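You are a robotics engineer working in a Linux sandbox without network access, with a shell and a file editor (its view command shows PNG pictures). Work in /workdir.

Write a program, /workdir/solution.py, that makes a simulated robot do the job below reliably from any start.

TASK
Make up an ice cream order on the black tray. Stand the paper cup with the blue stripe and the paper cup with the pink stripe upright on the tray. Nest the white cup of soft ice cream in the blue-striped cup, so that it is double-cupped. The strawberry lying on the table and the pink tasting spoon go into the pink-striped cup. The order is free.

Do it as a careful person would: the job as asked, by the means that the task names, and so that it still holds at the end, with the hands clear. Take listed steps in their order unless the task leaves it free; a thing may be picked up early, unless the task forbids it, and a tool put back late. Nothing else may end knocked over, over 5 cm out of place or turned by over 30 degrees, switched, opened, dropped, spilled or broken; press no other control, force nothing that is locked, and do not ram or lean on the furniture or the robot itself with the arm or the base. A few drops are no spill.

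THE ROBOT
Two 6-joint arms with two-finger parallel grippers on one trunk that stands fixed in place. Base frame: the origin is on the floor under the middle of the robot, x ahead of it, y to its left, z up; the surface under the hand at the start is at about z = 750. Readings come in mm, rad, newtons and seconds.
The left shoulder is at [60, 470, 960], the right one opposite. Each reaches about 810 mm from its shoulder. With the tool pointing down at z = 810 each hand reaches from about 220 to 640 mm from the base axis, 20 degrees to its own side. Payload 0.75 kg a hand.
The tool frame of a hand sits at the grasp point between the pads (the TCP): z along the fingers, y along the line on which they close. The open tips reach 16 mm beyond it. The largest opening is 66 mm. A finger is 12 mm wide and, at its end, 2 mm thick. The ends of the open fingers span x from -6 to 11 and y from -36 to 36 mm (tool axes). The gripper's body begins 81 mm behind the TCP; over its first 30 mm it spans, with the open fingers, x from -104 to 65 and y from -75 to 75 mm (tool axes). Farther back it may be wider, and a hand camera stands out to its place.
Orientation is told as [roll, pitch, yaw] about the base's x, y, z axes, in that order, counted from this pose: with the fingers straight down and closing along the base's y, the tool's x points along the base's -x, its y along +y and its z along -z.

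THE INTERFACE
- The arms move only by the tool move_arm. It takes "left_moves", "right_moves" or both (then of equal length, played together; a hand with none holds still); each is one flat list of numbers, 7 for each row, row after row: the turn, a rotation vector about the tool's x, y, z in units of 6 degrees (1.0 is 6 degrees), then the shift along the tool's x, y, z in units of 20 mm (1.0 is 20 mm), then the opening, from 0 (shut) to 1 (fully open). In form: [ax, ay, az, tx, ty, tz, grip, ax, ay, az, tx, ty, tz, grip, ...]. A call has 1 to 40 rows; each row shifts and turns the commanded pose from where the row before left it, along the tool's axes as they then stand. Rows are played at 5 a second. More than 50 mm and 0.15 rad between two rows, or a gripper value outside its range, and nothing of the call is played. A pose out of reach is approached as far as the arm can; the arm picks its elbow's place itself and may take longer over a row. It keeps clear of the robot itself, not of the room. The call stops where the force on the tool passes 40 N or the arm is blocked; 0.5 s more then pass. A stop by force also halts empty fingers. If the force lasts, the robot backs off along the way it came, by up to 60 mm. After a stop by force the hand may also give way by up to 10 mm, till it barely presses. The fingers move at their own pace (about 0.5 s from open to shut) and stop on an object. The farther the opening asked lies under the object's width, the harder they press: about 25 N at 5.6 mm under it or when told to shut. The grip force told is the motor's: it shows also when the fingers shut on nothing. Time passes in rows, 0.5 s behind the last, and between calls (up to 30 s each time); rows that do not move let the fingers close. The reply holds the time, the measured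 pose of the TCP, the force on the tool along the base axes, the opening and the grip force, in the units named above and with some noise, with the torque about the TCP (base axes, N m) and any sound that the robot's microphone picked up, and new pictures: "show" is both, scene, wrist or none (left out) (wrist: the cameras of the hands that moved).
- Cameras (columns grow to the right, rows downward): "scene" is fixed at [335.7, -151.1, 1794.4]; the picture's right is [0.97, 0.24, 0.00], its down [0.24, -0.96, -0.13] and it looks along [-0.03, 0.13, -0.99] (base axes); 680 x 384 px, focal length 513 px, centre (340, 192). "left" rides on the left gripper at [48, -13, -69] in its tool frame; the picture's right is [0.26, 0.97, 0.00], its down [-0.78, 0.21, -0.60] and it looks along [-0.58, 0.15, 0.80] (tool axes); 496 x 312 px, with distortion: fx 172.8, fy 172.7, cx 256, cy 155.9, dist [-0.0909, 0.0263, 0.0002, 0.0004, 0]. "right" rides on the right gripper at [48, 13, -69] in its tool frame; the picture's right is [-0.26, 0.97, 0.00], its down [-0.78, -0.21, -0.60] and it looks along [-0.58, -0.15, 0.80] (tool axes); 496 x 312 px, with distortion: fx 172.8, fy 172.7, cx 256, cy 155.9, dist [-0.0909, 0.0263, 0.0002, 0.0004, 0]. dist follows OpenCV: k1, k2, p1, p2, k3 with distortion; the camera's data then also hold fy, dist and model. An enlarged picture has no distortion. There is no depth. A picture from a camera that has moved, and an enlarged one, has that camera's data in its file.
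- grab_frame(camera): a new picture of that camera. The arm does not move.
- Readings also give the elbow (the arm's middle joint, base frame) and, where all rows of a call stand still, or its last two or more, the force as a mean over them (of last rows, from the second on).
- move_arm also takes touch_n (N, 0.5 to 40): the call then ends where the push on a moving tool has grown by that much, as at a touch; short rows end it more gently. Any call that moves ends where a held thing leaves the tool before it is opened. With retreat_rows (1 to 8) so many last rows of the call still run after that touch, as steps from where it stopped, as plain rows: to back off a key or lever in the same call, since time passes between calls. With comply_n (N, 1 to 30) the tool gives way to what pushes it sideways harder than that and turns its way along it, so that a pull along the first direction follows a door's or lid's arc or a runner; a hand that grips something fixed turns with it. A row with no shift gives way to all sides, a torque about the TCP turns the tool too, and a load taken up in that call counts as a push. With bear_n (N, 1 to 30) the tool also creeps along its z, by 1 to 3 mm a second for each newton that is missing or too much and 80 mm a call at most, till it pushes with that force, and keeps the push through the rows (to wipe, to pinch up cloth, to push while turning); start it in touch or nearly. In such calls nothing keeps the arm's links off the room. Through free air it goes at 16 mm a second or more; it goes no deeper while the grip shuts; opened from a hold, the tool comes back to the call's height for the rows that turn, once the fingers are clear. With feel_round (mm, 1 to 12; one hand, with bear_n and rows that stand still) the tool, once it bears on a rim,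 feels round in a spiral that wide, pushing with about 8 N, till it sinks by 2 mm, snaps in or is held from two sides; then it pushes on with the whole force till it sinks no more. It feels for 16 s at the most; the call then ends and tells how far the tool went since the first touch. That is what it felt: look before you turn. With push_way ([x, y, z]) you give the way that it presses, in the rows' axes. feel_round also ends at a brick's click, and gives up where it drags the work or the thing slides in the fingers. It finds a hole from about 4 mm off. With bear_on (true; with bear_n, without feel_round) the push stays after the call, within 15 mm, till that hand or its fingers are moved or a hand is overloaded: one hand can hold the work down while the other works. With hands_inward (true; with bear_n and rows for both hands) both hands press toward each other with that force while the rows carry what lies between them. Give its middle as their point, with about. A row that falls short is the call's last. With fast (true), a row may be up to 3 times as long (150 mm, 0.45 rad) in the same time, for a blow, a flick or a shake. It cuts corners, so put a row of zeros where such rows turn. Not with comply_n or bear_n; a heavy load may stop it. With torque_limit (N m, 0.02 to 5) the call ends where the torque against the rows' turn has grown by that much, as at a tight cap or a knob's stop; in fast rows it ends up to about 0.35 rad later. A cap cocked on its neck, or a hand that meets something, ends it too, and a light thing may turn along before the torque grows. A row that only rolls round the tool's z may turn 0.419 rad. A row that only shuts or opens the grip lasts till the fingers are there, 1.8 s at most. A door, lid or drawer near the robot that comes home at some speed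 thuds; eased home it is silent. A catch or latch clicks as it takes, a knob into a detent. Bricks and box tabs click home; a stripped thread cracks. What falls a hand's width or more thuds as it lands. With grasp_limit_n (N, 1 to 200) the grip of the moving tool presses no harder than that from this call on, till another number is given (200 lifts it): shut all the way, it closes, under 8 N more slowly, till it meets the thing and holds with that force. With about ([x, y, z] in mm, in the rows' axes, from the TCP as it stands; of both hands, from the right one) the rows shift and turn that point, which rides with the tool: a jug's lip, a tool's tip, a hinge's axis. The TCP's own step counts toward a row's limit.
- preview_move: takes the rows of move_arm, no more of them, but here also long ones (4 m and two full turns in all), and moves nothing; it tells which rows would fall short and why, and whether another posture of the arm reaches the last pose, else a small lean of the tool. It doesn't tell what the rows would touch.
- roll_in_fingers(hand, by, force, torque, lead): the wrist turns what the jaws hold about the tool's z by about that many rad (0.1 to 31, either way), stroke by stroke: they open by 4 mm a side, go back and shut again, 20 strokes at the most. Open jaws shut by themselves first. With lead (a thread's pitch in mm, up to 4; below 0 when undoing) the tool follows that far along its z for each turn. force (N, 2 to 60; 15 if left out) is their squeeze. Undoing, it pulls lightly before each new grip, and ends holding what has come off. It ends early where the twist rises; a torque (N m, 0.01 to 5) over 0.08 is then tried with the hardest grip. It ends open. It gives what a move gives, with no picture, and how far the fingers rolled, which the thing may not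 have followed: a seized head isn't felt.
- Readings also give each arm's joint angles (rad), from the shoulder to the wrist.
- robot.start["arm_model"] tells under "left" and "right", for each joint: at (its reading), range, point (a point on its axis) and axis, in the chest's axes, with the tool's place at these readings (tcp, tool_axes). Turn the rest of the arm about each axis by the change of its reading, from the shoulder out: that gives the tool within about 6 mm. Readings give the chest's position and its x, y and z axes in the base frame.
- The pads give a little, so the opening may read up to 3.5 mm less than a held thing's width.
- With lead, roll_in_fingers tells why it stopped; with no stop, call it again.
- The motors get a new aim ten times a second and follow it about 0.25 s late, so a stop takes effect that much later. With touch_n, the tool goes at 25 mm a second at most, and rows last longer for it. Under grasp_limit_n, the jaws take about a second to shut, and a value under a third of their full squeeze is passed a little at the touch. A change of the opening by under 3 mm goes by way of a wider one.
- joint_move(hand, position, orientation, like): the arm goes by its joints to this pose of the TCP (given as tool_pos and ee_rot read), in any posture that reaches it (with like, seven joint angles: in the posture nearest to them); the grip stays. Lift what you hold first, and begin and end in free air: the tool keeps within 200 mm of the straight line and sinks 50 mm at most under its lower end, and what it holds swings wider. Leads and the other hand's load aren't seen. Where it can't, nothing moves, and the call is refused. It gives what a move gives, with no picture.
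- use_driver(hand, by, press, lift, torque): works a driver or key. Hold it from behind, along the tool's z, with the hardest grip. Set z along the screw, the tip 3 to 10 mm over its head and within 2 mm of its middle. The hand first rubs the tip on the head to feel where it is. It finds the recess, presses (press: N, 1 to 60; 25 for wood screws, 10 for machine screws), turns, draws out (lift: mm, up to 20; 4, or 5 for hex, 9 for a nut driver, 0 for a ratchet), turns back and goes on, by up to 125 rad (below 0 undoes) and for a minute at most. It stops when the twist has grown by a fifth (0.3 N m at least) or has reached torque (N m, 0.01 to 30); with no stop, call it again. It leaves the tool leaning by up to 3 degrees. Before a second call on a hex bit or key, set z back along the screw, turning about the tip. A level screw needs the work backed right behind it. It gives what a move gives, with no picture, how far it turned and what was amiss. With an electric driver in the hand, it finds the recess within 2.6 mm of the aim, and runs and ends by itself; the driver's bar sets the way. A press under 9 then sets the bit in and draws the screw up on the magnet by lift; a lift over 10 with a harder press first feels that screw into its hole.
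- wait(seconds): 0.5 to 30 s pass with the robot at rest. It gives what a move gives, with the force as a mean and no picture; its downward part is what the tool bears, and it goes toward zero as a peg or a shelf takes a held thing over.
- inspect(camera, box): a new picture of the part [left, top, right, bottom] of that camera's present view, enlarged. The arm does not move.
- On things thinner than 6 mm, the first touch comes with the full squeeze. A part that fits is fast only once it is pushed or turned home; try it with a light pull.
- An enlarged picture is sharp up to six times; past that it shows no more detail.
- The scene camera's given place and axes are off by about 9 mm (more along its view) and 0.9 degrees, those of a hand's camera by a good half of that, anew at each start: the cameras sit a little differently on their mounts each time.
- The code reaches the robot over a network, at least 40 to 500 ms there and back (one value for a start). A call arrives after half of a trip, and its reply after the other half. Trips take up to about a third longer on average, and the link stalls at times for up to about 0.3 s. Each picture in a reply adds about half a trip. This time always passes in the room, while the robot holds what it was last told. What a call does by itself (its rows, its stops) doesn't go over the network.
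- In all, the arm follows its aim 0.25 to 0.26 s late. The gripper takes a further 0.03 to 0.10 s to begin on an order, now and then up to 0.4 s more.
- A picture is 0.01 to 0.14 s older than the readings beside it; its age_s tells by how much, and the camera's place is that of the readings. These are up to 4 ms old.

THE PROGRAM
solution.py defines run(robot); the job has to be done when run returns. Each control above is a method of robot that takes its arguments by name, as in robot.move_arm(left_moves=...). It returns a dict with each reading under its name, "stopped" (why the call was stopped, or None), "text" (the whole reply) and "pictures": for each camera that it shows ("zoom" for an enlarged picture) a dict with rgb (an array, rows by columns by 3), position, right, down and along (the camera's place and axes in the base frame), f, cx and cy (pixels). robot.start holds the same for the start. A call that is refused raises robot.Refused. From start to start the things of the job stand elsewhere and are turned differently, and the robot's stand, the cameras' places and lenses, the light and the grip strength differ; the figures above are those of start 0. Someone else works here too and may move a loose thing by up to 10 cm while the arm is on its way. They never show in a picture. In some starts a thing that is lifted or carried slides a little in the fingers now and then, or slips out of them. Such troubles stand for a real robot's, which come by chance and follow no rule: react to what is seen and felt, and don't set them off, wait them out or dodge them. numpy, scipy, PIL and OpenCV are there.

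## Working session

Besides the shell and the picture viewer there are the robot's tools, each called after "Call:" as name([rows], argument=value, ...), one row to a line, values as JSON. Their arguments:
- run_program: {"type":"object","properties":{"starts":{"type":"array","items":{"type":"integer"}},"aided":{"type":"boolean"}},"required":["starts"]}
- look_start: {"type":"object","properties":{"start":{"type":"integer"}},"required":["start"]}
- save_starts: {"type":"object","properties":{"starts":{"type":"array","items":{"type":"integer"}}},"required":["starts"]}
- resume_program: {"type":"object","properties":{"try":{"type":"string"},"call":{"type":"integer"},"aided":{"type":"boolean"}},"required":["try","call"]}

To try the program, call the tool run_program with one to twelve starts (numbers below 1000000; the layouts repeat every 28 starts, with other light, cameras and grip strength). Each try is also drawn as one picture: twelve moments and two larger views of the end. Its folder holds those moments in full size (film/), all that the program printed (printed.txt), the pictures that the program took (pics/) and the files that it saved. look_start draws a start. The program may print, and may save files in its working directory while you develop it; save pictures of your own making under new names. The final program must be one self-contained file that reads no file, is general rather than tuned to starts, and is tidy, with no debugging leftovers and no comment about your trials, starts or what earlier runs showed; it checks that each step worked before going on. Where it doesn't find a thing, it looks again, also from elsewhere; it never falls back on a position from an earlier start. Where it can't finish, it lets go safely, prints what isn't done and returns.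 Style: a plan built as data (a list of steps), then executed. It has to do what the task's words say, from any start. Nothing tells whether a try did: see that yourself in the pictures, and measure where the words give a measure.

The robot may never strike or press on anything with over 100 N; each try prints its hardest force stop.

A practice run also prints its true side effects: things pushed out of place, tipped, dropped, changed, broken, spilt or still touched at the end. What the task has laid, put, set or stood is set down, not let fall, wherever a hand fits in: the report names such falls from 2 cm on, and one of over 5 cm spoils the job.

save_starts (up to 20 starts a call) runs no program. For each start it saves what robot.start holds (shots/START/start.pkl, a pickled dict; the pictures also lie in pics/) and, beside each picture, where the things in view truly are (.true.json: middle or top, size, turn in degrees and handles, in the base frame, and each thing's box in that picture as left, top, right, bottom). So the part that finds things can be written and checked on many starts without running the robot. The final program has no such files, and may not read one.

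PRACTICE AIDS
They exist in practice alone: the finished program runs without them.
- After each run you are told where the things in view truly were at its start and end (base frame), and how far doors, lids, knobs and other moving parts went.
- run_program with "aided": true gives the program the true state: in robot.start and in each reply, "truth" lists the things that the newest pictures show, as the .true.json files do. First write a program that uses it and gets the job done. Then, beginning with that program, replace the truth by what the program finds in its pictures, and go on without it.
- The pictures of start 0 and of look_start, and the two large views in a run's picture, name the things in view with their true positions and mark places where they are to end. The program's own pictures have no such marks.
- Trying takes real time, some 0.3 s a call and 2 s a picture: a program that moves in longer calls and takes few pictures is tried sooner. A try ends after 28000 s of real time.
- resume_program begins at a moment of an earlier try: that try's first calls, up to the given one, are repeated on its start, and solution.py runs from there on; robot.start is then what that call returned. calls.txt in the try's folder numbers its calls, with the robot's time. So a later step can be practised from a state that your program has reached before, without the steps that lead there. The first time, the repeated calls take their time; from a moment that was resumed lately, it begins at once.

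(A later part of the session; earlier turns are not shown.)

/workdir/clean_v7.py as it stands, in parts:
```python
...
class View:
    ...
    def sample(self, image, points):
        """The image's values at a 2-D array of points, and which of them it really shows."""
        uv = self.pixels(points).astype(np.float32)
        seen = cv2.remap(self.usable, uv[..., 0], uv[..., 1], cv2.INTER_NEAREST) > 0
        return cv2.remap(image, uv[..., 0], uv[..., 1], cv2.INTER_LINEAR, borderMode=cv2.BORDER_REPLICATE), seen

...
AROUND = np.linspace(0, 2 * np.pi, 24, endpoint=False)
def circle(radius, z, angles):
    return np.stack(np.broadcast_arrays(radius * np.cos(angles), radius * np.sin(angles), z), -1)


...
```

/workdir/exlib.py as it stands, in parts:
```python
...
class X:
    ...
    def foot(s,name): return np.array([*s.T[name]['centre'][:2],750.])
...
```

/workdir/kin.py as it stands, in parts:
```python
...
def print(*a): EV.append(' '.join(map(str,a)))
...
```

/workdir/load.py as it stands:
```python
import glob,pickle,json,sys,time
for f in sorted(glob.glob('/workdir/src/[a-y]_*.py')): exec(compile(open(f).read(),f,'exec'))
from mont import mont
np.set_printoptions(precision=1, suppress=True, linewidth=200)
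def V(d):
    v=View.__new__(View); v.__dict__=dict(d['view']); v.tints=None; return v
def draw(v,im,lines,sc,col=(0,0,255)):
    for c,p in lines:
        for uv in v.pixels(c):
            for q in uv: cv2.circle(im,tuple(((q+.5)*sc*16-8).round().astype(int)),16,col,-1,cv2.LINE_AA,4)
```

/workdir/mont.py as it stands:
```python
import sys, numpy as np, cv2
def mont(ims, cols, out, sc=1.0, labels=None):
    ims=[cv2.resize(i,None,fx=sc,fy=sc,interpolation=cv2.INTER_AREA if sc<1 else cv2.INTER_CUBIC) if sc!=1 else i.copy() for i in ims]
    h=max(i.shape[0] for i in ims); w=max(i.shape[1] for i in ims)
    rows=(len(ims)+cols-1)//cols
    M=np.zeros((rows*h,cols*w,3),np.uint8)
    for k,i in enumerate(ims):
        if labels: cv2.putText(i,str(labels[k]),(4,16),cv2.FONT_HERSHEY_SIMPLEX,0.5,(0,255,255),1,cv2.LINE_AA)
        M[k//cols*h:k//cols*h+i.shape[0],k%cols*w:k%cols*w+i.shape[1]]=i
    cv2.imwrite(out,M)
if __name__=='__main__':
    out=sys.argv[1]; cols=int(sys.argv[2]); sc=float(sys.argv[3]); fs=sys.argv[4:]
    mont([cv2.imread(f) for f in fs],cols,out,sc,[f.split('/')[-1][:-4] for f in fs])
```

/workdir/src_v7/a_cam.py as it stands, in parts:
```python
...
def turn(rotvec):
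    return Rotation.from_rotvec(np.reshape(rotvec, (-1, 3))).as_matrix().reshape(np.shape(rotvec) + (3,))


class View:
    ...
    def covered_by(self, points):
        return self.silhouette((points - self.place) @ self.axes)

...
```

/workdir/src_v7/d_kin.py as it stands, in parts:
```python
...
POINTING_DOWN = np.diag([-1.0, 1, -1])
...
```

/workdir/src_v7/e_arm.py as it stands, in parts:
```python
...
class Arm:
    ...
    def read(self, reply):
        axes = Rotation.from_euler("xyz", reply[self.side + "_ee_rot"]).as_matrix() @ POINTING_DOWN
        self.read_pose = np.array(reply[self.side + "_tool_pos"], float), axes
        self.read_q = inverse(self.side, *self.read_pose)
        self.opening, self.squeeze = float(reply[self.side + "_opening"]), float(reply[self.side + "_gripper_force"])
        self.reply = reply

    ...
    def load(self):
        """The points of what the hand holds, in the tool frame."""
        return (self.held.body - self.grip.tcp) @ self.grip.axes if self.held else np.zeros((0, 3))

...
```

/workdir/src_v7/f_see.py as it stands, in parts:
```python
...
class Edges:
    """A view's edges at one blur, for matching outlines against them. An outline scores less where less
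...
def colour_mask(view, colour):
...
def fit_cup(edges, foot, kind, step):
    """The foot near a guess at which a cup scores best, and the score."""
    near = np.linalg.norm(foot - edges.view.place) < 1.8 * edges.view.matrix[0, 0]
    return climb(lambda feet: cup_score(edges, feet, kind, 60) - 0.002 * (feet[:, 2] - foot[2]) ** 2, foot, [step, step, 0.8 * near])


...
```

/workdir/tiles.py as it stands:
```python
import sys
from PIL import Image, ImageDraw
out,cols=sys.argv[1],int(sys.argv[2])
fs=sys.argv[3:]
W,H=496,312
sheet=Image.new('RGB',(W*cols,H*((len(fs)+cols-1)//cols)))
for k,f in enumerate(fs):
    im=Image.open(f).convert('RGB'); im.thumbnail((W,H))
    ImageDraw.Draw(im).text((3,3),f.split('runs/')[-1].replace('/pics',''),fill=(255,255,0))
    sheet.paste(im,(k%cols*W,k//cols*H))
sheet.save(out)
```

View /workdir/chk1.png

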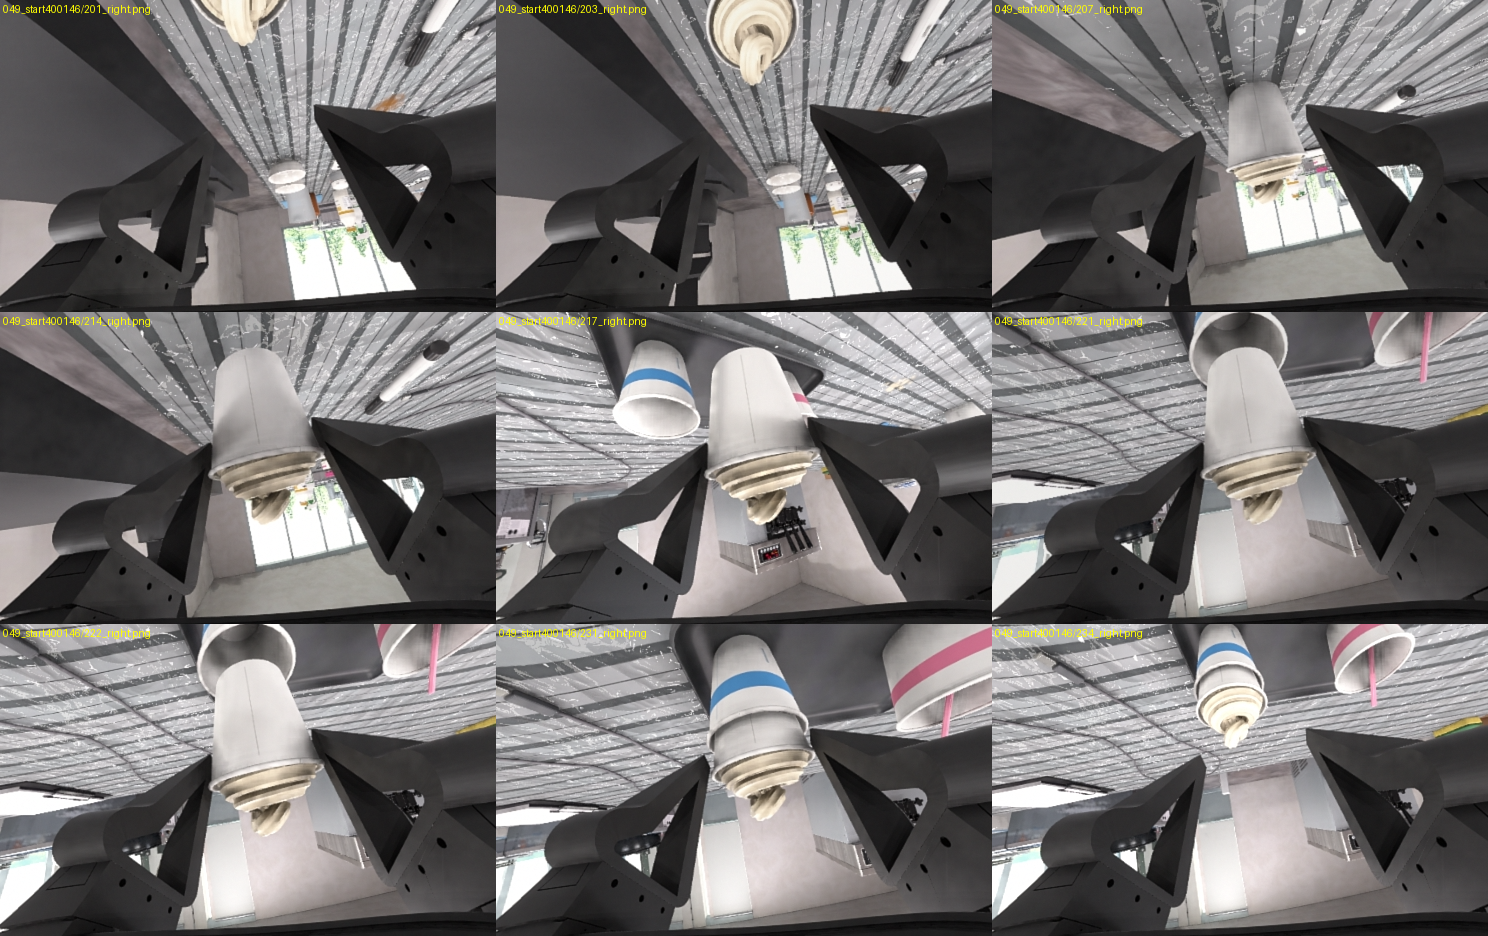

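```bash
cd /workdir; cat > solution.py <<'E'
def run(robot):
    print([l for l in robot.start['text'].split('\n') if l.startswith(('right', 'clock')) or 'sound' in l or 'heard' in l])
    for k in range(3):
        r = robot.move_arm(right_moves=[0, 0, 0, 0, 0, 0, 57 / 66] * 2) if robot.start['right_gripper_force'] > 2 else robot.wait(seconds=0.5)
        print(r['right_opening'], r['right_gripper_force'], r['right_contact_force'])
    r = robot.grab_frame(camera='right')
    print([t for t in r.get('truth', []) if 'ice cream' in t['name']])
E
```

```text
(no output)
```

Call:
resume_program(try="049_start400146", call=181, aided=true)

```text
start 400146: the program ran to its end; ended at 314 s after 4 calls; force stops 0; side effects: served cup broken; served cup is still touched; picture: runs/053_start400146/film.png
truly, at the start (base frame, mm): blue striped paper cup middle [337.0, -53.0, 786.0], turned -100.0 degrees; serving tray middle [611.0, -50.0, 758.0], turned 0.0 degrees; small white ice cream cup middle [299.0, -246.0, 804.0], turned 62.0 degrees; pink striped paper cup middle [428.0, 241.0, 786.0], turned 75.0 degrees; strawberry middle [659.0, 173.0, 765.0], turned -32.0 degrees; tasting spoon middle [287.0, 114.0, 752.0], turned -102.0 degrees; marker pen middle [500.0, -270.0, 759.0], turned -85.0 degrees; data lead plug middle [578.0, -315.0, 753.0], turned -165.0 degrees
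truly, at the end (base frame, mm): blue striped paper cup middle [587.0, -123.0, 790.0], turned -167.0 degrees; serving tray middle [613.0, -48.0, 758.0], turned 1.0 degrees; small white ice cream cup middle [298.0, -169.0, 801.0], turned 67.0 degrees; pink striped paper cup middle [582.0, 26.0, 790.0], turned 157.0 degrees; strawberry middle [582.0, 21.0, 777.0], turned 34.0 degrees; tasting spoon middle [589.0, 39.0, 805.0], turned -168.0 degrees; marker pen middle [500.0, -270.0, 759.0], turned -85.0 degrees; data lead plug middle [578.0, -315.0, 753.0], turned -165.0 degrees; paper cup middle [505.0, 590.0, 786.0], turned -40.0 degrees; paper cup middle [510.0, 690.0, 786.0], turned -90.0 degrees; green striped paper cup middle [615.0, 590.0, 786.0], turned 160.0 degrees; tasting spoon middle [621.0, 453.0, 752.0], turned -89.0 degrees
truly, parts that move: kitchen scale tare button slides from 0 (shut) to 2 (open) mm: -0 at the start, -0 to -0 on the way, -0 at the end; dial turns from 0 (shut) to 355 (open) degrees: 0 at the start, 0 to 0 on the way, 0 at the end
['clock: 311.2', 'right_tool_pos: [298.3, -151.7, 812.2]', 'right_ee_rot: [0.045, -0.784, -1.381]', 'right_contact_force: [3.1, 6.5, -0.4]', 'right_mean force: [3.97, 7.14, -0.4]', 'right_ft_torque: [-0.07, -0.06, 0.05]', 'right_opening: 63.0', 'right_gripper_force: 10.1', 'right_joint angles: [1.152, 0.789, 0.0, 1.408, -0.457, 1.604, 2.655]', 'right_elbow: [162.9, -236.2, 1128.4]', "right joints allow a turn about the tool's z of: [0.349, -5.585]"]
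63.0 9.7 [3.9, 6.0, 0.4]
63.0 9.9 [3.1, 5.0, -0.1]
63.0 9.6 [3.3, 8.8, -0.4]
[{'name': 'small white ice cream cup', 'centre': [298.0, -169.0, 801.0], 'size': [69.0, 69.0, 108.0], 'yaw': 67.0, 'tilt': 1, 'foot_top_z': [746.0, 856.0]}]
```

Call:
resume_program(try="049_start400146", call=180, aided=true)

```text
start 400146: the program ran to its end; ended at 313 s after 4 calls; force stops 0; side effects: served cup broken; picture: runs/054_start400146/film.png
truly, at the start (base frame, mm): blue striped paper cup middle [337.0, -53.0, 786.0], turned -100.0 degrees; serving tray middle [611.0, -50.0, 758.0], turned 0.0 degrees; small white ice cream cup middle [299.0, -246.0, 804.0], turned 62.0 degrees; pink striped paper cup middle [428.0, 241.0, 786.0], turned 75.0 degrees; strawberry middle [659.0, 173.0, 765.0], turned -32.0 degrees; tasting spoon middle [287.0, 114.0, 752.0], turned -102.0 degrees; marker pen middle [500.0, -270.0, 759.0], turned -85.0 degrees; data lead plug middle [578.0, -315.0, 753.0], turned -165.0 degrees
truly, at the end (base frame, mm): blue striped paper cup middle [587.0, -123.0, 790.0], turned -167.0 degrees; serving tray middle [613.0, -48.0, 758.0], turned 1.0 degrees; small white ice cream cup middle [299.0, -169.0, 801.0], turned 67.0 degrees; pink striped paper cup middle [582.0, 26.0, 790.0], turned 157.0 degrees; strawberry middle [582.0, 21.0, 777.0], turned 34.0 degrees; tasting spoon middle [589.0, 39.0, 805.0], turned -168.0 degrees; marker pen middle [500.0, -270.0, 759.0], turned -85.0 degrees; data lead plug middle [578.0, -315.0, 753.0], turned -165.0 degrees; paper cup middle [505.0, 590.0, 786.0], turned -40.0 degrees; paper cup middle [510.0, 690.0, 786.0], turned -90.0 degrees; green striped paper cup middle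 [615.0, 590.0, 786.0], turned 160.0 degrees; tasting spoon middle [621.0, 453.0, 752.0], turned -89.0 degrees
truly, parts that move: kitchen scale tare button slides from 0 (shut) to 2 (open) mm: -0 at the start, -0 to -0 on the way, -0 at the end; dial turns from 0 (shut) to 355 (open) degrees: 0 at the start, 0 to 0 on the way, 0 at the end
['clock: 309.3', 'right_tool_pos: [298.5, -151.8, 812.0]', 'right_ee_rot: [0.045, -0.785, -1.379]', 'right_contact_force: [4.7, 10.3, -2.7]', 'right_ft_torque: [-0.37, 0.05, -0.08]', 'right_opening: 65.8', 'right_gripper_force: 0.0', 'right_joint angles: [1.152, 0.789, 0.0, 1.407, -0.457, 1.604, 2.655]', 'right_elbow: [164.3, -237.0, 1129.4]', "right joints allow a turn about the tool's z of: [0.349, -5.585]"]
65.8 0.0 [4.5, 10.7, -2.1]
65.8 0.0 [4.3, 8.7, -2.8]
65.8 0.1 [5.1, 8.3, -3.1]
[{'name': 'small white ice cream cup', 'centre': [299.0, -169.0, 801.0], 'size': [69.0, 69.0, 108.0], 'yaw': 67.0, 'tilt': 1, 'foot_top_z': [746.0, 856.0]}]
```

```bash
cd /workdir; r=runs/049_start400146; for n in 189 194 198 201 203 207 214; do echo -n "$n "; python3 -c "
import json;j=json.load(open('$r/pics/${n}_right.json'));print(j['position'],j['along'])"; done; sed -n 160,183p $r/calls.txt | tr '\n' ';'; python3 tiles.py chk1.png 3 $r/pics/{189,194,198}_right.png $r/pics/{175,179,215}_scene.png $r/film/09* $r/film/10* runs/054_start400146/film/11*; ls runs/054_start400146/film; cat runs/054_start400146/calls.txt | tail -3; cat post.py
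```

```text
189 [484.7, -148.5, 955.4] [0.8891, 0.0877, -0.4492]
194 [325.8, -144.7, 953.8] [-0.1017, -0.8871, -0.4502]
198 [307.7, -94.6, 807.2] [-0.1084, -0.9941, -0.0016]
201 [297.5, -138.1, 950.7] [-0.1046, -0.8836, -0.4564]
203 [296.8, -98.3, 953.8] [-0.1059, -0.8851, -0.4533]
207 [281.0, -19.6, 826.2] [0.0689, -0.9845, -0.1612]
214 [290.4, -66.0, 862.0] [0.0671, -0.9838, -0.1662]
160 276.5 s move_arm;161 277.3 s move_arm;162 278.3 s move_arm;163 280.1 s move_arm;164 286.2 s move_arm;165 287.0 s move_arm;166 291.2 s move_arm;167 292.1 s move_arm;168 292.8 s move_arm;169 293.6 s move_arm;170 296.2 s move_arm;171 297.0 s move_arm;172 299.0 s move_arm;173 299.8 s move_arm;174 303.4 s move_arm;175 304.2 s move_arm;176 305.0 s move_arm;177 305.7 s move_arm;178 307.6 s move_arm;179 308.5 s move_arm;180 309.3 s move_arm;181 311.2 s move_arm;182 312.6 s move_arm;183 312.6 s grab_frame;00_155s.png
01_167s.png
02_178s.png
03_190s.png
04_204s.png
05_215s.png
06_240s.png
07_253s.png
08_267s.png
09_286s.png
10_303s.png
11_313s.png
182 311.4 s wait
183 312.4 s wait
184 312.5 s grab_frame
import json,sys,numpy as np
np.set_printoptions(precision=3,suppress=True)
exec(open('clean_v6.py').read())
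for f in sys.argv[1:]:
    j=json.load(open(f)); side='right' if 'right' in f else 'left'
    cam=np.column_stack([j[k] for k in('right','down','along')]); s=-SIGN[side]
    m=np.column_stack([[0.26*s,0.97,0],[-0.78,0.21*s,-0.6],[-0.58,0.15*s,0.8]]); u,_,vt=np.linalg.svd(m); m=u@vt
    axes=cam@m.T; tcp=np.array(j['position'])-axes@[48,-13*s,-69]
    q=inverse(side,tcp,axes); print(f[-16:],tcp.round(),q,stretch(q).round())
```

View /workdir/chk1.png

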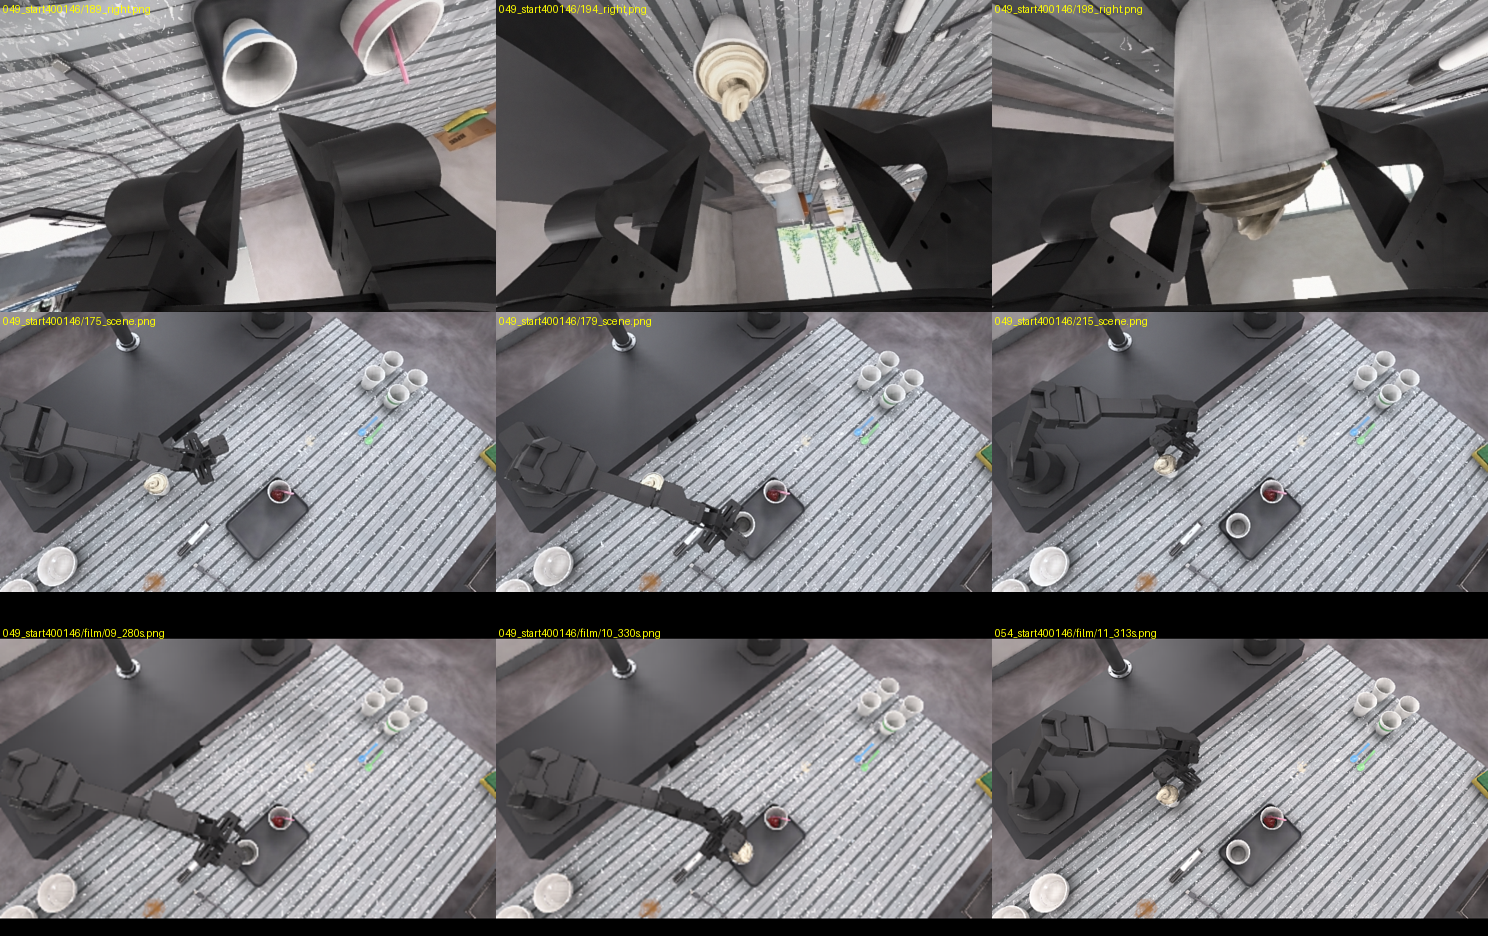

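```bash
cd /workdir; python3 post.py runs/049_start400146/pics/{194,198}_right.json; cat src/a_cam.py src/d_kin.py > solution.py; cat >> solution.py <<'E'

def run(robot):
    s = robot.start
    tcp = np.array(s['right_tool_pos']); axes = Rotation.from_euler("xyz", s["right_ee_rot"]).as_matrix() @ POINTING_DOWN
    cam = np.column_stack([[-0.26, 0.97, 0], [-0.78, -0.21, -0.6], [-0.58, -0.15, 0.8]]); u, _, vt = np.linalg.svd(cam); cam = u @ vt
    goal_axes = np.array(GOAL[1]) @ cam.T; u, _, vt = np.linalg.svd(goal_axes); goal_axes = u @ vt
    goal = np.array(GOAL[0]) - goal_axes @ [48, 13, -69]
    n = 12; spin = Rotation.from_matrix(axes.T @ goal_axes).as_rotvec()
    for k in range(n):
        shift = (goal - tcp) @ axes @ turn(spin * k / n) / n
        r = robot.move_arm(right_moves=[*np.degrees(spin / n) / 6, *shift / 20, 1], show='wrist')
        t = [t for t in r['truth'] if 'ice cream' in t['name']]
        print(k, r['right_tool_pos'], r['right_contact_force'], r['stopped'], [(x['centre'], x['tilt']) for x in t])
        if t and t[0]['centre'][1] > -230: break
E
python3 - <<'E' >> /workdir/solution.py
import json,numpy as np
j=json.load(open('/workdir/runs/049_start400146/pics/198_right.json'))
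print('GOAL =',(j['position'],np.column_stack([j[k] for k in('right','down','along')]).tolist()))
E
```

```text
s/194_right.json [ 317. -219.  914.] [ 0.942  0.329  1.699 -0.31   1.488  2.56 ] 443.0
s/198_right.json [ 298. -179.  806.] [ 1.102  0.88   1.343 -0.427  1.775  2.742] 509.0
```

Call:
resume_program(try="049_start400146", call=165, aided=true)

```text
start 400146: the program ran to its end; ended at 289 s after 2 calls; force stops 0; side effects: none; picture: runs/055_start400146/film.png
truly, at the start (base frame, mm): blue striped paper cup middle [337.0, -53.0, 786.0], turned -100.0 degrees; serving tray middle [611.0, -50.0, 758.0], turned 0.0 degrees; small white ice cream cup middle [299.0, -246.0, 804.0], turned 62.0 degrees; pink striped paper cup middle [428.0, 241.0, 786.0], turned 75.0 degrees; strawberry middle [659.0, 173.0, 765.0], turned -32.0 degrees; tasting spoon middle [287.0, 114.0, 752.0], turned -102.0 degrees; marker pen middle [500.0, -270.0, 759.0], turned -85.0 degrees; data lead plug middle [578.0, -315.0, 753.0], turned -165.0 degrees
truly, at the end (base frame, mm): blue striped paper cup middle [587.0, -123.0, 790.0], turned -167.0 degrees; serving tray middle [613.0, -48.0, 758.0], turned 1.0 degrees; small white ice cream cup middle [324.0, -177.0, 804.0], turned 62.0 degrees; pink striped paper cup middle [582.0, 26.0, 790.0], turned 157.0 degrees; strawberry middle [582.0, 21.0, 777.0], turned 34.0 degrees; tasting spoon middle [589.0, 39.0, 805.0], turned -168.0 degrees; marker pen middle [500.0, -270.0, 759.0], turned -85.0 degrees; data lead plug middle [578.0, -315.0, 753.0], turned -165.0 degrees; paper cup middle [505.0, 590.0, 786.0], turned -40.0 degrees; paper cup middle [510.0, 690.0, 786.0], turned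 -90.0 degrees; green striped paper cup middle [615.0, 590.0, 786.0], turned 160.0 degrees; sundae bowl middle [290.0, -620.0, 773.0], turned -90.0 degrees; data lead plug middle [606.0, -502.0, 753.0], turned -140.0 degrees; tasting spoon middle [621.0, 453.0, 752.0], turned -89.0 degrees
truly, parts that move: kitchen scale tare button slides from 0 (shut) to 2 (open) mm: -0 at the start, -0 to -0 on the way, -0 at the end; dial turns from 0 (shut) to 355 (open) degrees: 0 at the start, 0 to 0 on the way, 0 at the end
0 [315.6, -217.3, 909.0] [-8.4, -15.0, -1.0] None [([300.0, -244.0, 804.0], 0)]
1 [313.7, -213.7, 900.4] [-7.4, -12.4, -0.7] None [([324.0, -177.0, 804.0], 0)]
```

```bash
cd /workdir; cp clean_v7.py solution.py; rm trayset.pkl; cat > hset.py <<'E'
from load import *
from scipy.optimize import brentq
out=[]; seen=set()
for p in sorted(glob.glob('runs/*/views.pkl')):
    try: D=pickle.load(open(p,'rb'))
    except Exception as e: continue
    for d in D:
        T=d.get('truth') or []
        cup=[t for t in T if t['name']=='pink striped paper cup' and t['tilt']<3 and t['foot_top_z'][0]<756]
        if not cup or 'matrix' not in d['view'] or 'snap' in d['name']: continue
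        cup=cup[0]; foot=np.array([*cup['centre'][:2],cup['foot_top_z'][0]])
        sp=[t for t in T if t['name']=='tasting spoon' and np.linalg.norm(np.array(t['centre'][:2])-foot[:2])<35 and 785<t['centre'][2]<825]
        if not sp or d.get('held')=='spoon': continue
        v=V(d); dist=np.linalg.norm(v.place-foot)
        if 'scene' in d['name'] and len(out)%3: continue
        if 'scene' not in d['name'] and 'zoom' not in d['name'] and dist>420: continue
        if v.sample(v.usable,(foot+circle(35,72.,AROUND))[None])[1].mean()<0.5: continue
        s=sp[0]; c=abs(np.cos(np.radians(s['tilt']))); ext=s['foot_top_z'][1]-s['foot_top_z'][0]
        A=np.linspace(0.3,np.sqrt(1-c*c),400); e=np.abs(108*A+25*np.sqrt(np.maximum(1-A*A-c*c,0))+5*c-ext); a=A[e<e.min()+0.7].mean()
        way=np.append(-np.sqrt(1-a*a)*np.array([np.cos(np.radians(s['yaw'])),np.sin(np.radians(s['yaw']))]),a)
        mid=np.array(s['centre'])-foot
        out.append(dict(view=d['view'],foot=foot,bowl=mid-54*way,end=mid+54*way,name=p.split('/')[1]+' '+d['name'],berry=any(t['name']=='strawberry' and np.linalg.norm(np.array(t['centre'][:2])-foot[:2])<30 and t['centre'][2]<800 for t in T)))
print(len(out)); pickle.dump(out,open('hset.pkl','wb'))
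rows=[]
for d in out:
    key=(d['name'].split()[0],tuple((d['end']/6).round()))
    if key in seen: continue
    seen.add(key); b,e=d['bowl'],d['end']; x=b+(e-b)*(72-b[2])/(e[2]-b[2])
    rows.append([np.hypot(*b[:2]),b[2],np.hypot(*x[:2]),np.hypot(*e[:2]),e[2],np.degrees(np.arccos(-(b[:2]@x[:2])/np.hypot(*b[:2])/np.hypot(*x[:2]))),d['berry']])
rows=np.array(rows)
for m in (0,1): print(m,(rows[:,6]==m).sum(),'\n',np.percentile(rows[rows[:,6]==m][:,:6],[0,5,25,50,75,95,100],axis=0))
E
OMP_NUM_THREADS=1 python3 hset.py; ls -la hset.pkl
```

```text
649
0 42 
 [[  1.9   5.2  29.7  44.3  87.2   0.5]
 [  2.8   5.6  30.6  45.6  87.9   1.5]
 [  5.5   6.6  32.2  47.9  98.3   5. ]
 [  7.4   7.   32.6  49.2  99.   10.2]
 [  9.2   7.6  32.9  49.8 100.4  14. ]
 [ 24.6   8.   33.7  50.4 102.4  32.7]
 [ 24.9   8.3  34.1  50.6 102.8  50.6]]
1 95 
 [[  1.7   2.9   8.5  17.4  90.4   5.8]
 [  4.    3.3  24.5  33.8  92.2  20.1]
 [ 14.4   4.4  26.3  37.4  95.2  45.2]
 [ 18.6   5.4  27.   40.2 103.9  99.8]
 [ 23.1   6.1  28.6  41.9 107.2 129.2]
 [ 25.3   8.1  32.6  49.6 108.2 139.1]
 [ 28.1  12.5  34.   51.2 109.3 171.2]]
-rw-r--r-- 1 agent agent 446433245 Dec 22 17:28 hset.pkl
```

```bash
cd /workdir; cat > hfit.py <<'E'
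def fit_handle(view, foot):
    """Points along the upper half of the pink spoon that stands in a cup, counted from the cup's foot. None
    if the view doesn't show the spoon."""
    mouth = view.covered_by(foot + circle(RIM_RADIUS, CUP_HEIGHT, AROUND))
    wall = view.covered_by(foot + np.vstack([circle(FOOT_RADIUS, 0.0, AROUND), circle(RIM_RADIUS, CUP_HEIGHT - 12, AROUND)])) & ~mouth
    nearby = view.covered_by(foot + np.vstack([circle(RIM_RADIUS, CUP_HEIGHT, AROUND), circle(58.0, 100.0, AROUND), circle(45.0, 115.0, AROUND)]))
    pink = colour_mask(view, "pink") & nearby & ~wall
    grain = np.linalg.norm(foot + CUP_HEIGHT * UP - view.place) / view.matrix[0, 0]
    if pink.sum() * grain ** 2 < 40:
        return None
    bowls = np.vstack([circle(radius, 6.0, AROUND[::skip]) for radius, skip in ((7, 4), (15, 2), (23, 1))])
    rests = np.vstack([circle(radius, CUP_HEIGHT, np.radians(np.arange(0, 360, 8))) for radius in (32, 26, 16)])
    bowls, rests = np.repeat(bowls, len(rests), 0), np.tile(rests, (len(bowls), 1))
    ways = (rests - bowls) / np.linalg.norm(rests - bowls, axis=1, keepdims=True)
    spoons = bowls[:, None] + np.linspace(0, 108, 13)[:, None] * ways[:, None]
    uv = view.pixels(foot + spoons).astype(np.float32)
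    off_pink = np.minimum(ndimage.distance_transform_edt(~pink) * grain, 8)
    off_pink = np.float32(np.where((view.usable > 0) & ~wall, off_pink, np.minimum(off_pink, 3)))
    missing = cv2.remap(off_pink, uv[:, 5:], None, cv2.INTER_LINEAR, borderValue=3).mean(1)
    pixels = np.argwhere(pink)[::pink.sum() // 80 + 1, ::-1].astype(np.float32)
    apart = np.linalg.norm(uv[:, :, None] - pixels, axis=-1) * grain
    unexplained = np.clip(apart - np.array([6, 11, 11, 7, 4, 3, 3, 3, 3, 3, 3, 3, 3], np.float32)[:, None], 0, 10).min(1).mean(1)
    costs = missing + unexplained + PRIOR * np.maximum(28 - np.linalg.norm(rests[:, :2], axis=1), 0)
    global COST; COST = costs.min()
    return spoons[costs.argmin(), 6:]
PRIOR = 0.04
E
cat > ht.py <<'E'
from load import *
exec(open('hfit.py').read())
S=pickle.load(open('hset.pkl','rb')); res=[]; ims=[]; names=[]
for d in S[::int(sys.argv[1])]:
    v=V(d); kind='scene' if 'scene' in d['name'] else 'zoom' if 'zoom' in d['name'] else 'hand'
    foot,s=fit_cup(Edges(v,0.9,0.12),d['foot'],'empty',1.5 if kind=='hand' else 4); foot[2]=d['foot'][2]
    if s<0.45: continue
    t=time.time(); h=fit_handle(v,foot); t=time.time()-t
    if h is None: e=np.nan
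    else:
        tr=d['bowl']+np.linspace(0.5,1,7)[:,None]*(d['end']-d['bowl']); e=np.linalg.norm((h-tr)[2:],axis=1).max()
    share=v.sample(v.usable,(foot+circle(35,72.,AROUND))[None])[1].mean()
    res.append((kind,e,COST if h is not None else np.nan,share,t))
    if kind!='scene' and not e<15:
        print(d['name'],f'err {e:.0f} cost {COST:.1f} share {share:.2f}')
        im=cv2.cvtColor(np.where(v.usable[...,None]>0,v.rgb,v.rgb//2),cv2.COLOR_RGB2BGR); im=cv2.resize(im,None,fx=2,fy=2)
        if h is not None: draw(v,im,[((foot+h)[None],0)],2,(0,255,0)); draw(v,im,[((foot+tr)[None],0)],2,(255,0,0))
        c=(v.pixels(foot+70*UP)*2).astype(int); im=cv2.getRectSubPix(im,(260,260),tuple(map(float,c))); ims.append(im); names.append(d['name'][4:])
for k in ('scene','zoom','hand'):
    r=np.array([x[1:] for x in res if x[0]==k],float); print(k,len(r),'none',np.isnan(r[:,0]).sum(),np.nanpercentile(r[:,0],[50,75,90,95,99,100]),'cost',np.nanpercentile(r[:,1],[50,90,100]),'t %.2f'%r[:,3].mean())
if ims: mont(ims[:24],6,'t.png',1,names[:24])
E
time OMP_NUM_THREADS=1 python3 ht.py 1
```

```text
012_start5 16 c56 left err 73 cost 2.0 share 1.00
012_start5 36 c128 right err 18 cost 0.5 share 1.00
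012_start5 37 c129 right err 18 cost 0.4 share 1.00
012_start5 52 c165 right err nan cost 0.3 share 0.50
013_start112 21 c76 left err 32 cost 1.0 share 1.00
013_start112 27 c97 right err 28 cost 1.7 share 1.00
013_start112 30 c109 right err 68 cost 2.2 share 1.00
013_start112 36 c122 right err 27 cost 0.5 share 1.00
013_start112 37 c123 right err 27 cost 0.3 share 1.00
013_start112 41 c132 right err 17 cost 0.4 share 1.00
017_start113 40 c129 left err 16 cost 3.1 share 1.00
017_start113 50 c156 right err nan cost 2.5 share 0.58
020_start146 13 c42 left err 16 cost 1.1 share 1.00
020_start146 18 c57 left err 16 cost 1.0 share 1.00
020_start146 22 c70 left err 15 cost 0.8 share 1.00
020_start146 23 c72 left err 21 cost 2.9 share 1.00
020_start146 47 c149 left err 20 cost 2.2 share 1.00
023_start17 15 c45 left err 16 cost 0.6 share 1.00
023_start17 20 c62 left err 16 cost 0.6 share 1.00
023_start17 22 c65 left err 17 cost 2.8 share 0.62
023_start17 25 c78 left err nan cost 0.8 share 0.67
024_start173 13 c43 left err 39 cost 1.4 share 1.00
024_start173 22 c70 left err 15 cost 0.7 share 1.00
024_start173 23 c72 left err nan cost 0.7 share 0.67
024_start184 46 c149 right err 20 cost 1.8 share 1.00
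024_start187 21 c75 right err 38 cost 1.5 share 1.00
024_start187 30 c100 right err 88 cost 1.6 share 0.62
024_start187 31 c106 right err 22 cost 0.5 share 1.00
024_start187 38 c131 right err 60 cost 0.9 share 0.75
024_start187 51 c174 right err 26 cost 1.5 share 1.00
024_start187 52 c176 right err 24 cost 1.2 share 0.62
024_start187 53 c177 zoom err 17 cost 0.3 share 1.00
024_start188 20 c59 left err 32 cost 0.5 share 0.58
024_start188 36 c111 right err 27 cost 3.2 share 0.75
024_start188 48 c149 right err 17 cost 2.4 share 1.00
024_start189 12 c38 right err 36 cost 1.4 share 1.00
024_start189 17 c54 left err 16 cost 1.0 share 1.00
024_start190 15 c47 left err 32 cost 0.7 share 1.00
024_start190 20 c64 left err 17 cost 1.0 share 1.00
024_start190 30 c100 left err 15 cost 0.6 share 1.00
024_start190 37 c119 left err 16 cost 1.9 share 0.62
024_start190 42 c136 left err 21 cost 4.0 share 1.00
024_start191 16 c45 left err 19 cost 0.9 share 1.00
024_start191 21 c59 left err 32 cost 0.7 share 1.00
024_start191 49 c147 left err 17 cost 2.0 share 1.00
024_start192 22 c69 left err 70 cost 0.9 share 0.62
024_start192 25 c81 left err 53 cost 0.9 share 0.67
024_start193 29 c104 right err nan cost 0.3 share 0.46
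025_start194 12 c40 left err 21 cost 1.2 share 1.00
025_start194 17 c55 left err 17 cost 1.5 share 1.00
025_start194 22 c71 left err nan cost 0.9 share 0.62
025_start195 48 c150 right err 75 cost 3.4 share 1.00
025_start198 16 c47 left err 20 cost 0.7 share 1.00
025_start198 23 c69 left err 20 cost 0.6 share 1.00
025_start198 26 c78 left err 21 cost 0.4 share 0.88
025_start198 28 c84 left err nan cost 0.1 share 0.67
025_start198 45 c134 right err 80 cost 5.5 share 0.54
025_start198 47 c139 right err 80 cost 2.2 share 1.00
025_start198 48 c149 right err 70 cost 2.0 share 1.00
025_start198 53 c158 zoom err 15 cost 0.2 share 1.00
025_start199 15 c46 left err 15 cost 0.8 share 1.00
025_start199 25 c77 left err 76 cost 0.2 share 0.71
025_start202 21 c62 left err 22 cost 0.9 share 1.00
025_start202 47 c143 right err 93 cost 4.9 share 0.71
025_start202 48 c153 right err 88 cost 3.0 share 1.00
025_start202 51 c159 left err 16 cost 1.6 share 1.00
025_start205 29 c98 right err nan cost 0.4 share 0.58
025_start205 46 c153 right err 50 cost 3.4 share 0.54
025_start205 49 c165 right err 15 cost 2.2 share 1.00
035_start234 20 c61 left err 23 cost 0.8 share 0.58
035_start234 21 c70 left err 16 cost 0.7 share 1.00
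035_start235 16 c46 left err 16 cost 0.5 share 1.00
035_start235 21 c61 left err 31 cost 1.2 share 1.00
035_start235 23 c64 left err 80 cost 1.6 share 0.62
035_start235 24 c70 left err 17 cost 0.7 share 0.92
035_start235 26 c76 left err nan cost 0.6 share 0.67
035_start235 31 c100 left err 16 cost 1.0 share 1.00
035_start235 46 c143 right err 71 cost 2.0 share 0.75
035_start235 49 c149 right err 82 cost 2.0 share 0.67
035_start235 53 c167 left err 18 cost 1.4 share 1.00
035_start237 15 c46 left err 17 cost 0.6 share 1.00
035_start238 33 c116 left err 39 cost 1.2 share 1.00
035_start238 40 c136 left err 17 cost 0.6 share 1.00
035_start238 43 c146 left err 16 cost 0.6 share 1.00
035_start238 44 c150 left err 22 cost 0.5 share 1.00
035_start239 18 c60 left err 39 cost 0.8 share 1.00
035_start239 23 c77 right err 25 cost 1.3 share 1.00
036_start225 27 c94 left err 17 cost 1.1 share 0.92
036_start241 15 c46 left err 26 cost 0.8 share 1.00
036_start241 20 c63 left err 35 cost 0.9 share 1.00
036_start241 37 c123 right err 18 cost 3.1 share 1.00
036_start241 45 c154 right err nan cost 4.7 share 0.54
036_start244 16 c50 left err 15 cost 1.8 share 1.00
036_start244 21 c64 left err 16 cost 1.2 share 1.00
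036_start244 24 c76 left err 22 cost 0.7 share 0.96
036_start244 26 c83 right err 19 cost 2.6 share 0.79
036_start249 46 c149 right err 67 cost 3.4 share 1.00
036_start251 34 c120 right err 17 cost 2.3 share 1.00
036_start252 21 c60 left err 33 cost 1.1 share 1.00
036_start252 24 c69 left err 19 cost 0.8 share 1.00
036_start252 25 c74 right err 29 cost 1.8 share 0.88
036_start252 26 c76 right err 26 cost 3.8 share 0.71
036_start252 31 c94 right err 20 cost 1.5 share 1.00
036_start252 45 c136 right err 41 cost 1.7 share 0.71
036_start252 46 c148 right err 23 cost 1.6 share 1.00
036_start252 50 c157 right err 29 cost 2.2 share 1.00
036_start252 51 c159 right err 41 cost 2.1 share 1.00
048_start300 36 c131 left err 16 cost 1.4 share 1.00
048_start300 38 c134 left err 26 cost 0.7 share 0.54
048_start301 30 c106 right err 32 cost 1.5 share 1.00
048_start301 60 c197 right err 34 cost 2.3 share 1.00
048_start301 66 c209 zoom err 16 cost 0.1 share 1.00
048_start301 70 c220 right err 17 cost 2.6 share 1.00
048_start301 76 c232 zoom err 16 cost 0.1 share 1.00
048_start301 86 c255 zoom err 16 cost 0.1 share 1.00
048_start301 90 c266 right err 39 cost 2.5 share 1.00
048_start303 28 c104 left err 32 cost 1.4 share 1.00
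048_start303 37 c137 left err 18 cost 0.5 share 0.96
048_start303 44 c159 left err 35 cost 1.6 share 1.00
048_start303 51 c178 left err 79 cost 1.9 share 0.42
048_start306 49 c162 left err 31 cost 1.4 share 1.00
048_start306 58 c192 left err 18 cost 0.9 share 1.00
scene 40 none 1 [ 6.  11.  15.7 18.7 23.8 24.8] cost [0.6 1.  4.7] t 0.05
zoom 63 none 0 [ 3.3  7.1 14.7 16.1 16.5 17. ] cost [0.1 0.5 0.9] t 0.08
hand 407 none 10 [ 9.3 15.6 29.3 40.6 80.4 93.3] cost [1.3 2.9 6. ] t 0.07
real	0m59.614s
user	0m52.739s
sys	0m6.388s
```

View /workdir/t.png

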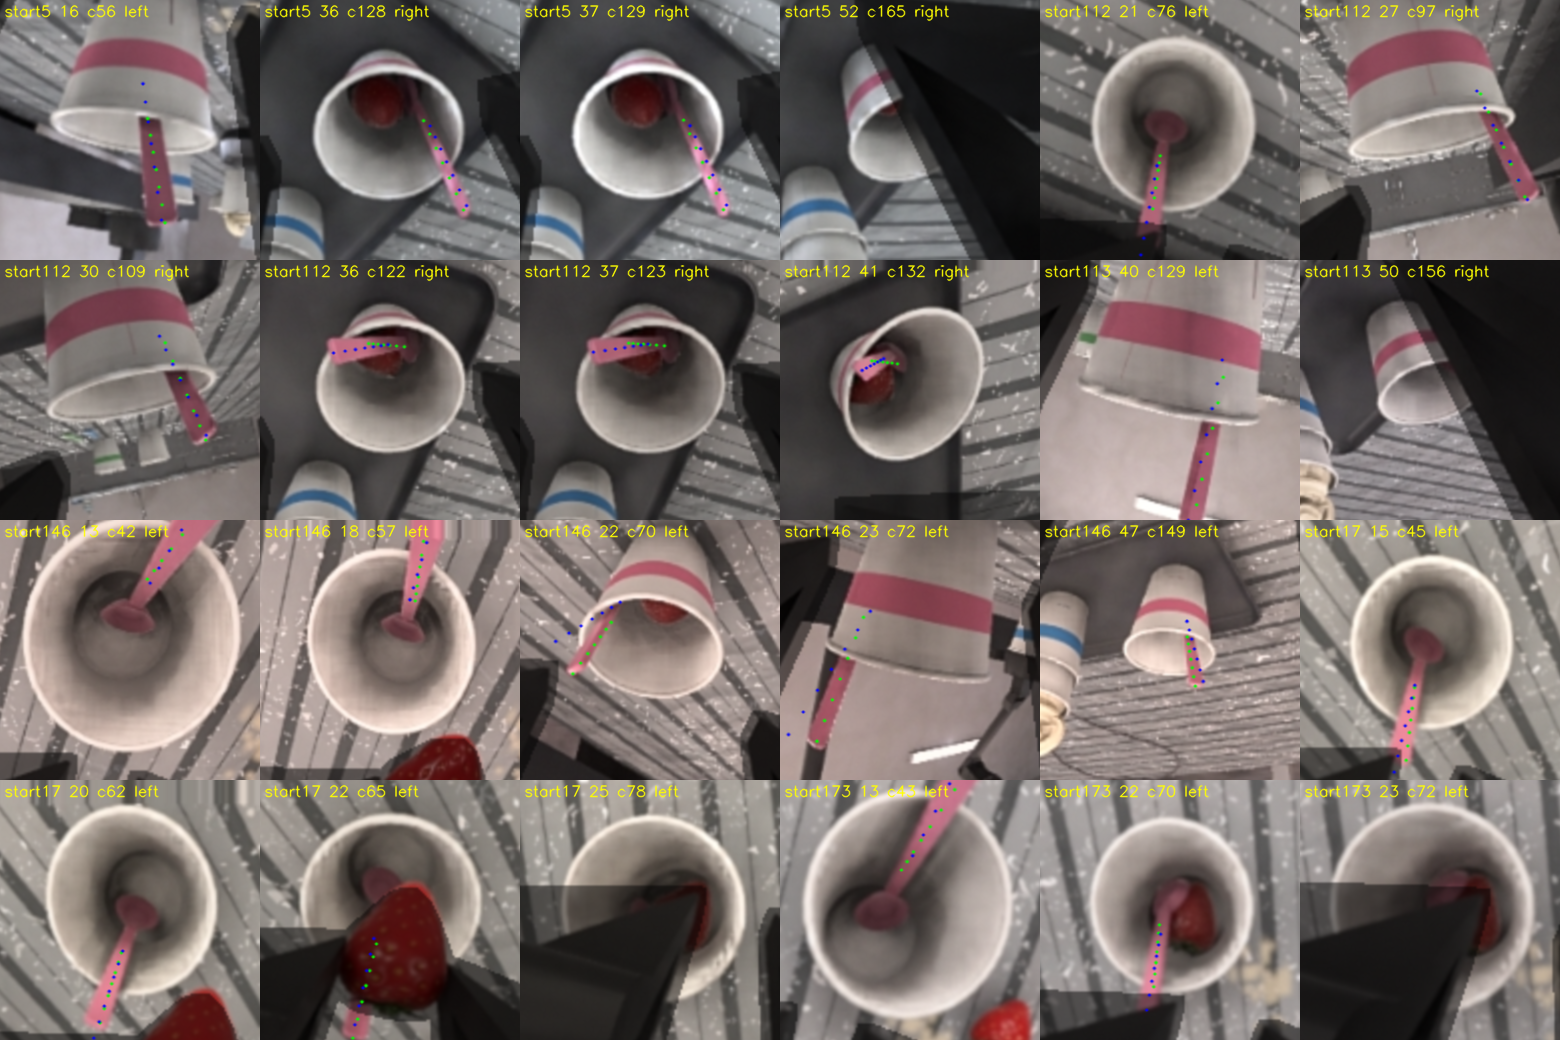

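```bash
cd /workdir; cat > hfit.py <<'E'
SPOON_LENGTHS = np.linspace(0, 108, 19)
SPOON_HALF_WIDTHS = np.interp(SPOON_LENGTHS, [0, 16, 36, 108], [5, 12, 3.5, 5])


def fit_handle(view, foot):
    """Points along the upper half of the pink spoon that leans in a cup, counted from the cup's foot. None
    unless the view shows the spoon from above."""
    def rings(*sizes):
        return view.covered_by(foot + np.vstack([circle(radius, z, AROUND) for radius, z in sizes]))

    offset, mouth = view.place - foot - CUP_HEIGHT * UP, (RIM_RADIUS, CUP_HEIGHT)
    shown = (view.usable > 0) & (rings(mouth) | ~rings((FOOT_RADIUS, 0.0), (RIM_RADIUS, CUP_HEIGHT - 12)))
    pink = colour_mask(view, "pink") & shown & rings(mouth, (58, 100.0), (45, 115.0))
    if np.hypot(*offset[:2]) > offset[2] or pink.sum() * (offset[2] / view.matrix[0, 0]) ** 2 < 40:
        return None
    bowls = np.vstack([circle(radius, 6.0, AROUND[::skip]) for radius, skip in ((7, 4), (15, 2), (23, 1))])
    ways = np.vstack([circle(radius, CUP_HEIGHT, np.radians(np.arange(0, 360, 8))) for radius in RESTS]) - bowls[:, None]
    ways /= np.linalg.norm(ways, axis=-1, keepdims=True)
    spoons = (bowls[:, None, None] + SPOON_LENGTHS[:, None] * ways[:, :, None]).reshape(-1, len(SPOON_LENGTHS), 3)
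    uv = view.pixels(foot + spoons).astype(np.float32)
    grain = np.float32((foot + spoons - view.place) @ view.axes[:, 2] / view.matrix[0, 0])
    to_pink = cv2.remap(np.float32(ndimage.distance_transform_edt(~pink)), uv, None, cv2.INTER_LINEAR, borderValue=99) * grain
    not_pink = np.minimum(to_pink, np.where(cv2.remap(np.uint8(shown), uv, None, cv2.INTER_NEAREST), 8, HID))[:, 8:]
    pixels = np.float32(np.argwhere(pink)[::pink.sum() // 80 + 1, ::-1])
    to_spoon = np.linalg.norm(uv[:, :, None] - pixels, axis=-1) * grain[..., None] - np.float32(SPOON_HALF_WIDTHS)[:, None]
    costs = not_pink.mean(1) + np.clip(to_spoon.min(1), 0, 10).mean(1) - PRIOR * np.hypot(*spoons[:, -1, :2].T)
    global COST; COST = costs.min()
    return spoons[costs.argmin(), 9:]
PRIOR, RESTS, HID = 0.01, (32, 26), 1
E
cat > ht.py <<'E'
from load import *
exec(open('hfit.py').read())
S=pickle.load(open('hset.pkl','rb')); T=[]
for d in S:
    v=V(d); kind='scene' if 'scene' in d['name'] else 'zoom' if 'zoom' in d['name'] else 'hand'
    off=v.place-d['foot']-72*UP
    if np.hypot(*off[:2])>off[2]: continue
    foot,s=fit_cup(Edges(v,0.9,0.12),d['foot'],'empty',1.5 if kind=='hand' else 4); foot[2]=d['foot'][2]
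    share=v.sample(v.usable,(foot+circle(35,72.,AROUND))[None])[1].mean()
    if s>0.45 and share>0.74: T.append((d,v,kind,foot))
for conf in eval(sys.argv[1]):
  PRIOR,RESTS,HID=conf; res=[]; ims=[]; names=[]
  for d,v,kind,foot in T:
    t=time.time(); h=fit_handle(v,foot); t=time.time()-t
    tr=d['bowl']+np.linspace(0.5,1,10)[:,None]*(d['end']-d['bowl'])
    e=np.nan if h is None else np.linalg.norm((h-tr)[3:],axis=1).max()
    res.append((kind,e,t))
    if kind!='scene' and not e<20:
        im=cv2.cvtColor(np.where(v.usable[...,None]>0,v.rgb,v.rgb//2),cv2.COLOR_RGB2BGR); im=cv2.resize(im,None,fx=2,fy=2)
        if h is not None: draw(v,im,[((foot+h)[None],0)],2,(0,255,0))
        draw(v,im,[((foot+tr)[None],0)],2,(255,0,0))
        c=(v.pixels(foot+70*UP)*2).astype(int); im=cv2.getRectSubPix(im,(260,260),tuple(map(float,c))); ims.append(im); names.append(d['name'][9:]+f' {e:.0f}')
  for k in ('scene','zoom','hand'):
    r=np.array([x[1:] for x in res if x[0]==k],float); print(conf,k,len(r),'none',np.isnan(r[:,0]).sum(),np.nanpercentile(r[:,0],[50,75,90,95,99,100]),'t %.2f'%r[:,1].mean())
if ims: mont(ims[:24],6,'t.png',1,names[:24])
E
time OMP_NUM_THREADS=1 python3 ht.py "[(0,(32,26),1),(0.03,(32,26),1),(0.01,(32,26),3),(0.01,(32,26),1)]"
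```

```text
(0, (32, 26), 1) scene 38 none 0 [ 4.8 10.  15.5 16.  17.1 17.6] t 0.04
(0, (32, 26), 1) zoom 63 none 0 [ 3.3  5.2 10.1 14.5 15.5 16.7] t 0.06
(0, (32, 26), 1) hand 188 none 1 [ 7.2 11.6 15.9 17.  22.5 23.7] t 0.05
(0.03, (32, 26), 1) scene 38 none 0 [ 4.7  8.6 10.8 12.3 17.1 17.6] t 0.04
(0.03, (32, 26), 1) zoom 63 none 0 [ 4.4  6.3 11.7 14.9 16.4 16.7] t 0.06
(0.03, (32, 26), 1) hand 188 none 1 [ 5.9  8.6 13.2 16.  20.1 22.3] t 0.05
(0.01, (32, 26), 3) scene 38 none 0 [ 4.7  8.7 14.4 15.6 17.1 17.6] t 0.04
(0.01, (32, 26), 3) zoom 63 none 0 [ 4.4  5.9  9.7 14.8 15.6 16.7] t 0.06
(0.01, (32, 26), 3) hand 188 none 1 [ 7.  11.2 15.6 16.6 18.9 23.6] t 0.05
(0.01, (32, 26), 1) scene 38 none 0 [ 4.7  8.7 14.4 15.6 17.1 17.6] t 0.04
(0.01, (32, 26), 1) zoom 63 none 0 [ 4.4  5.9  9.7 14.8 15.6 16.7] t 0.06
(0.01, (32, 26), 1) hand 188 none 1 [ 6.4 10.6 15.5 16.6 18.9 23.6] t 0.05
real	1m19.181s
user	1m10.033s
sys	0m8.419s
```

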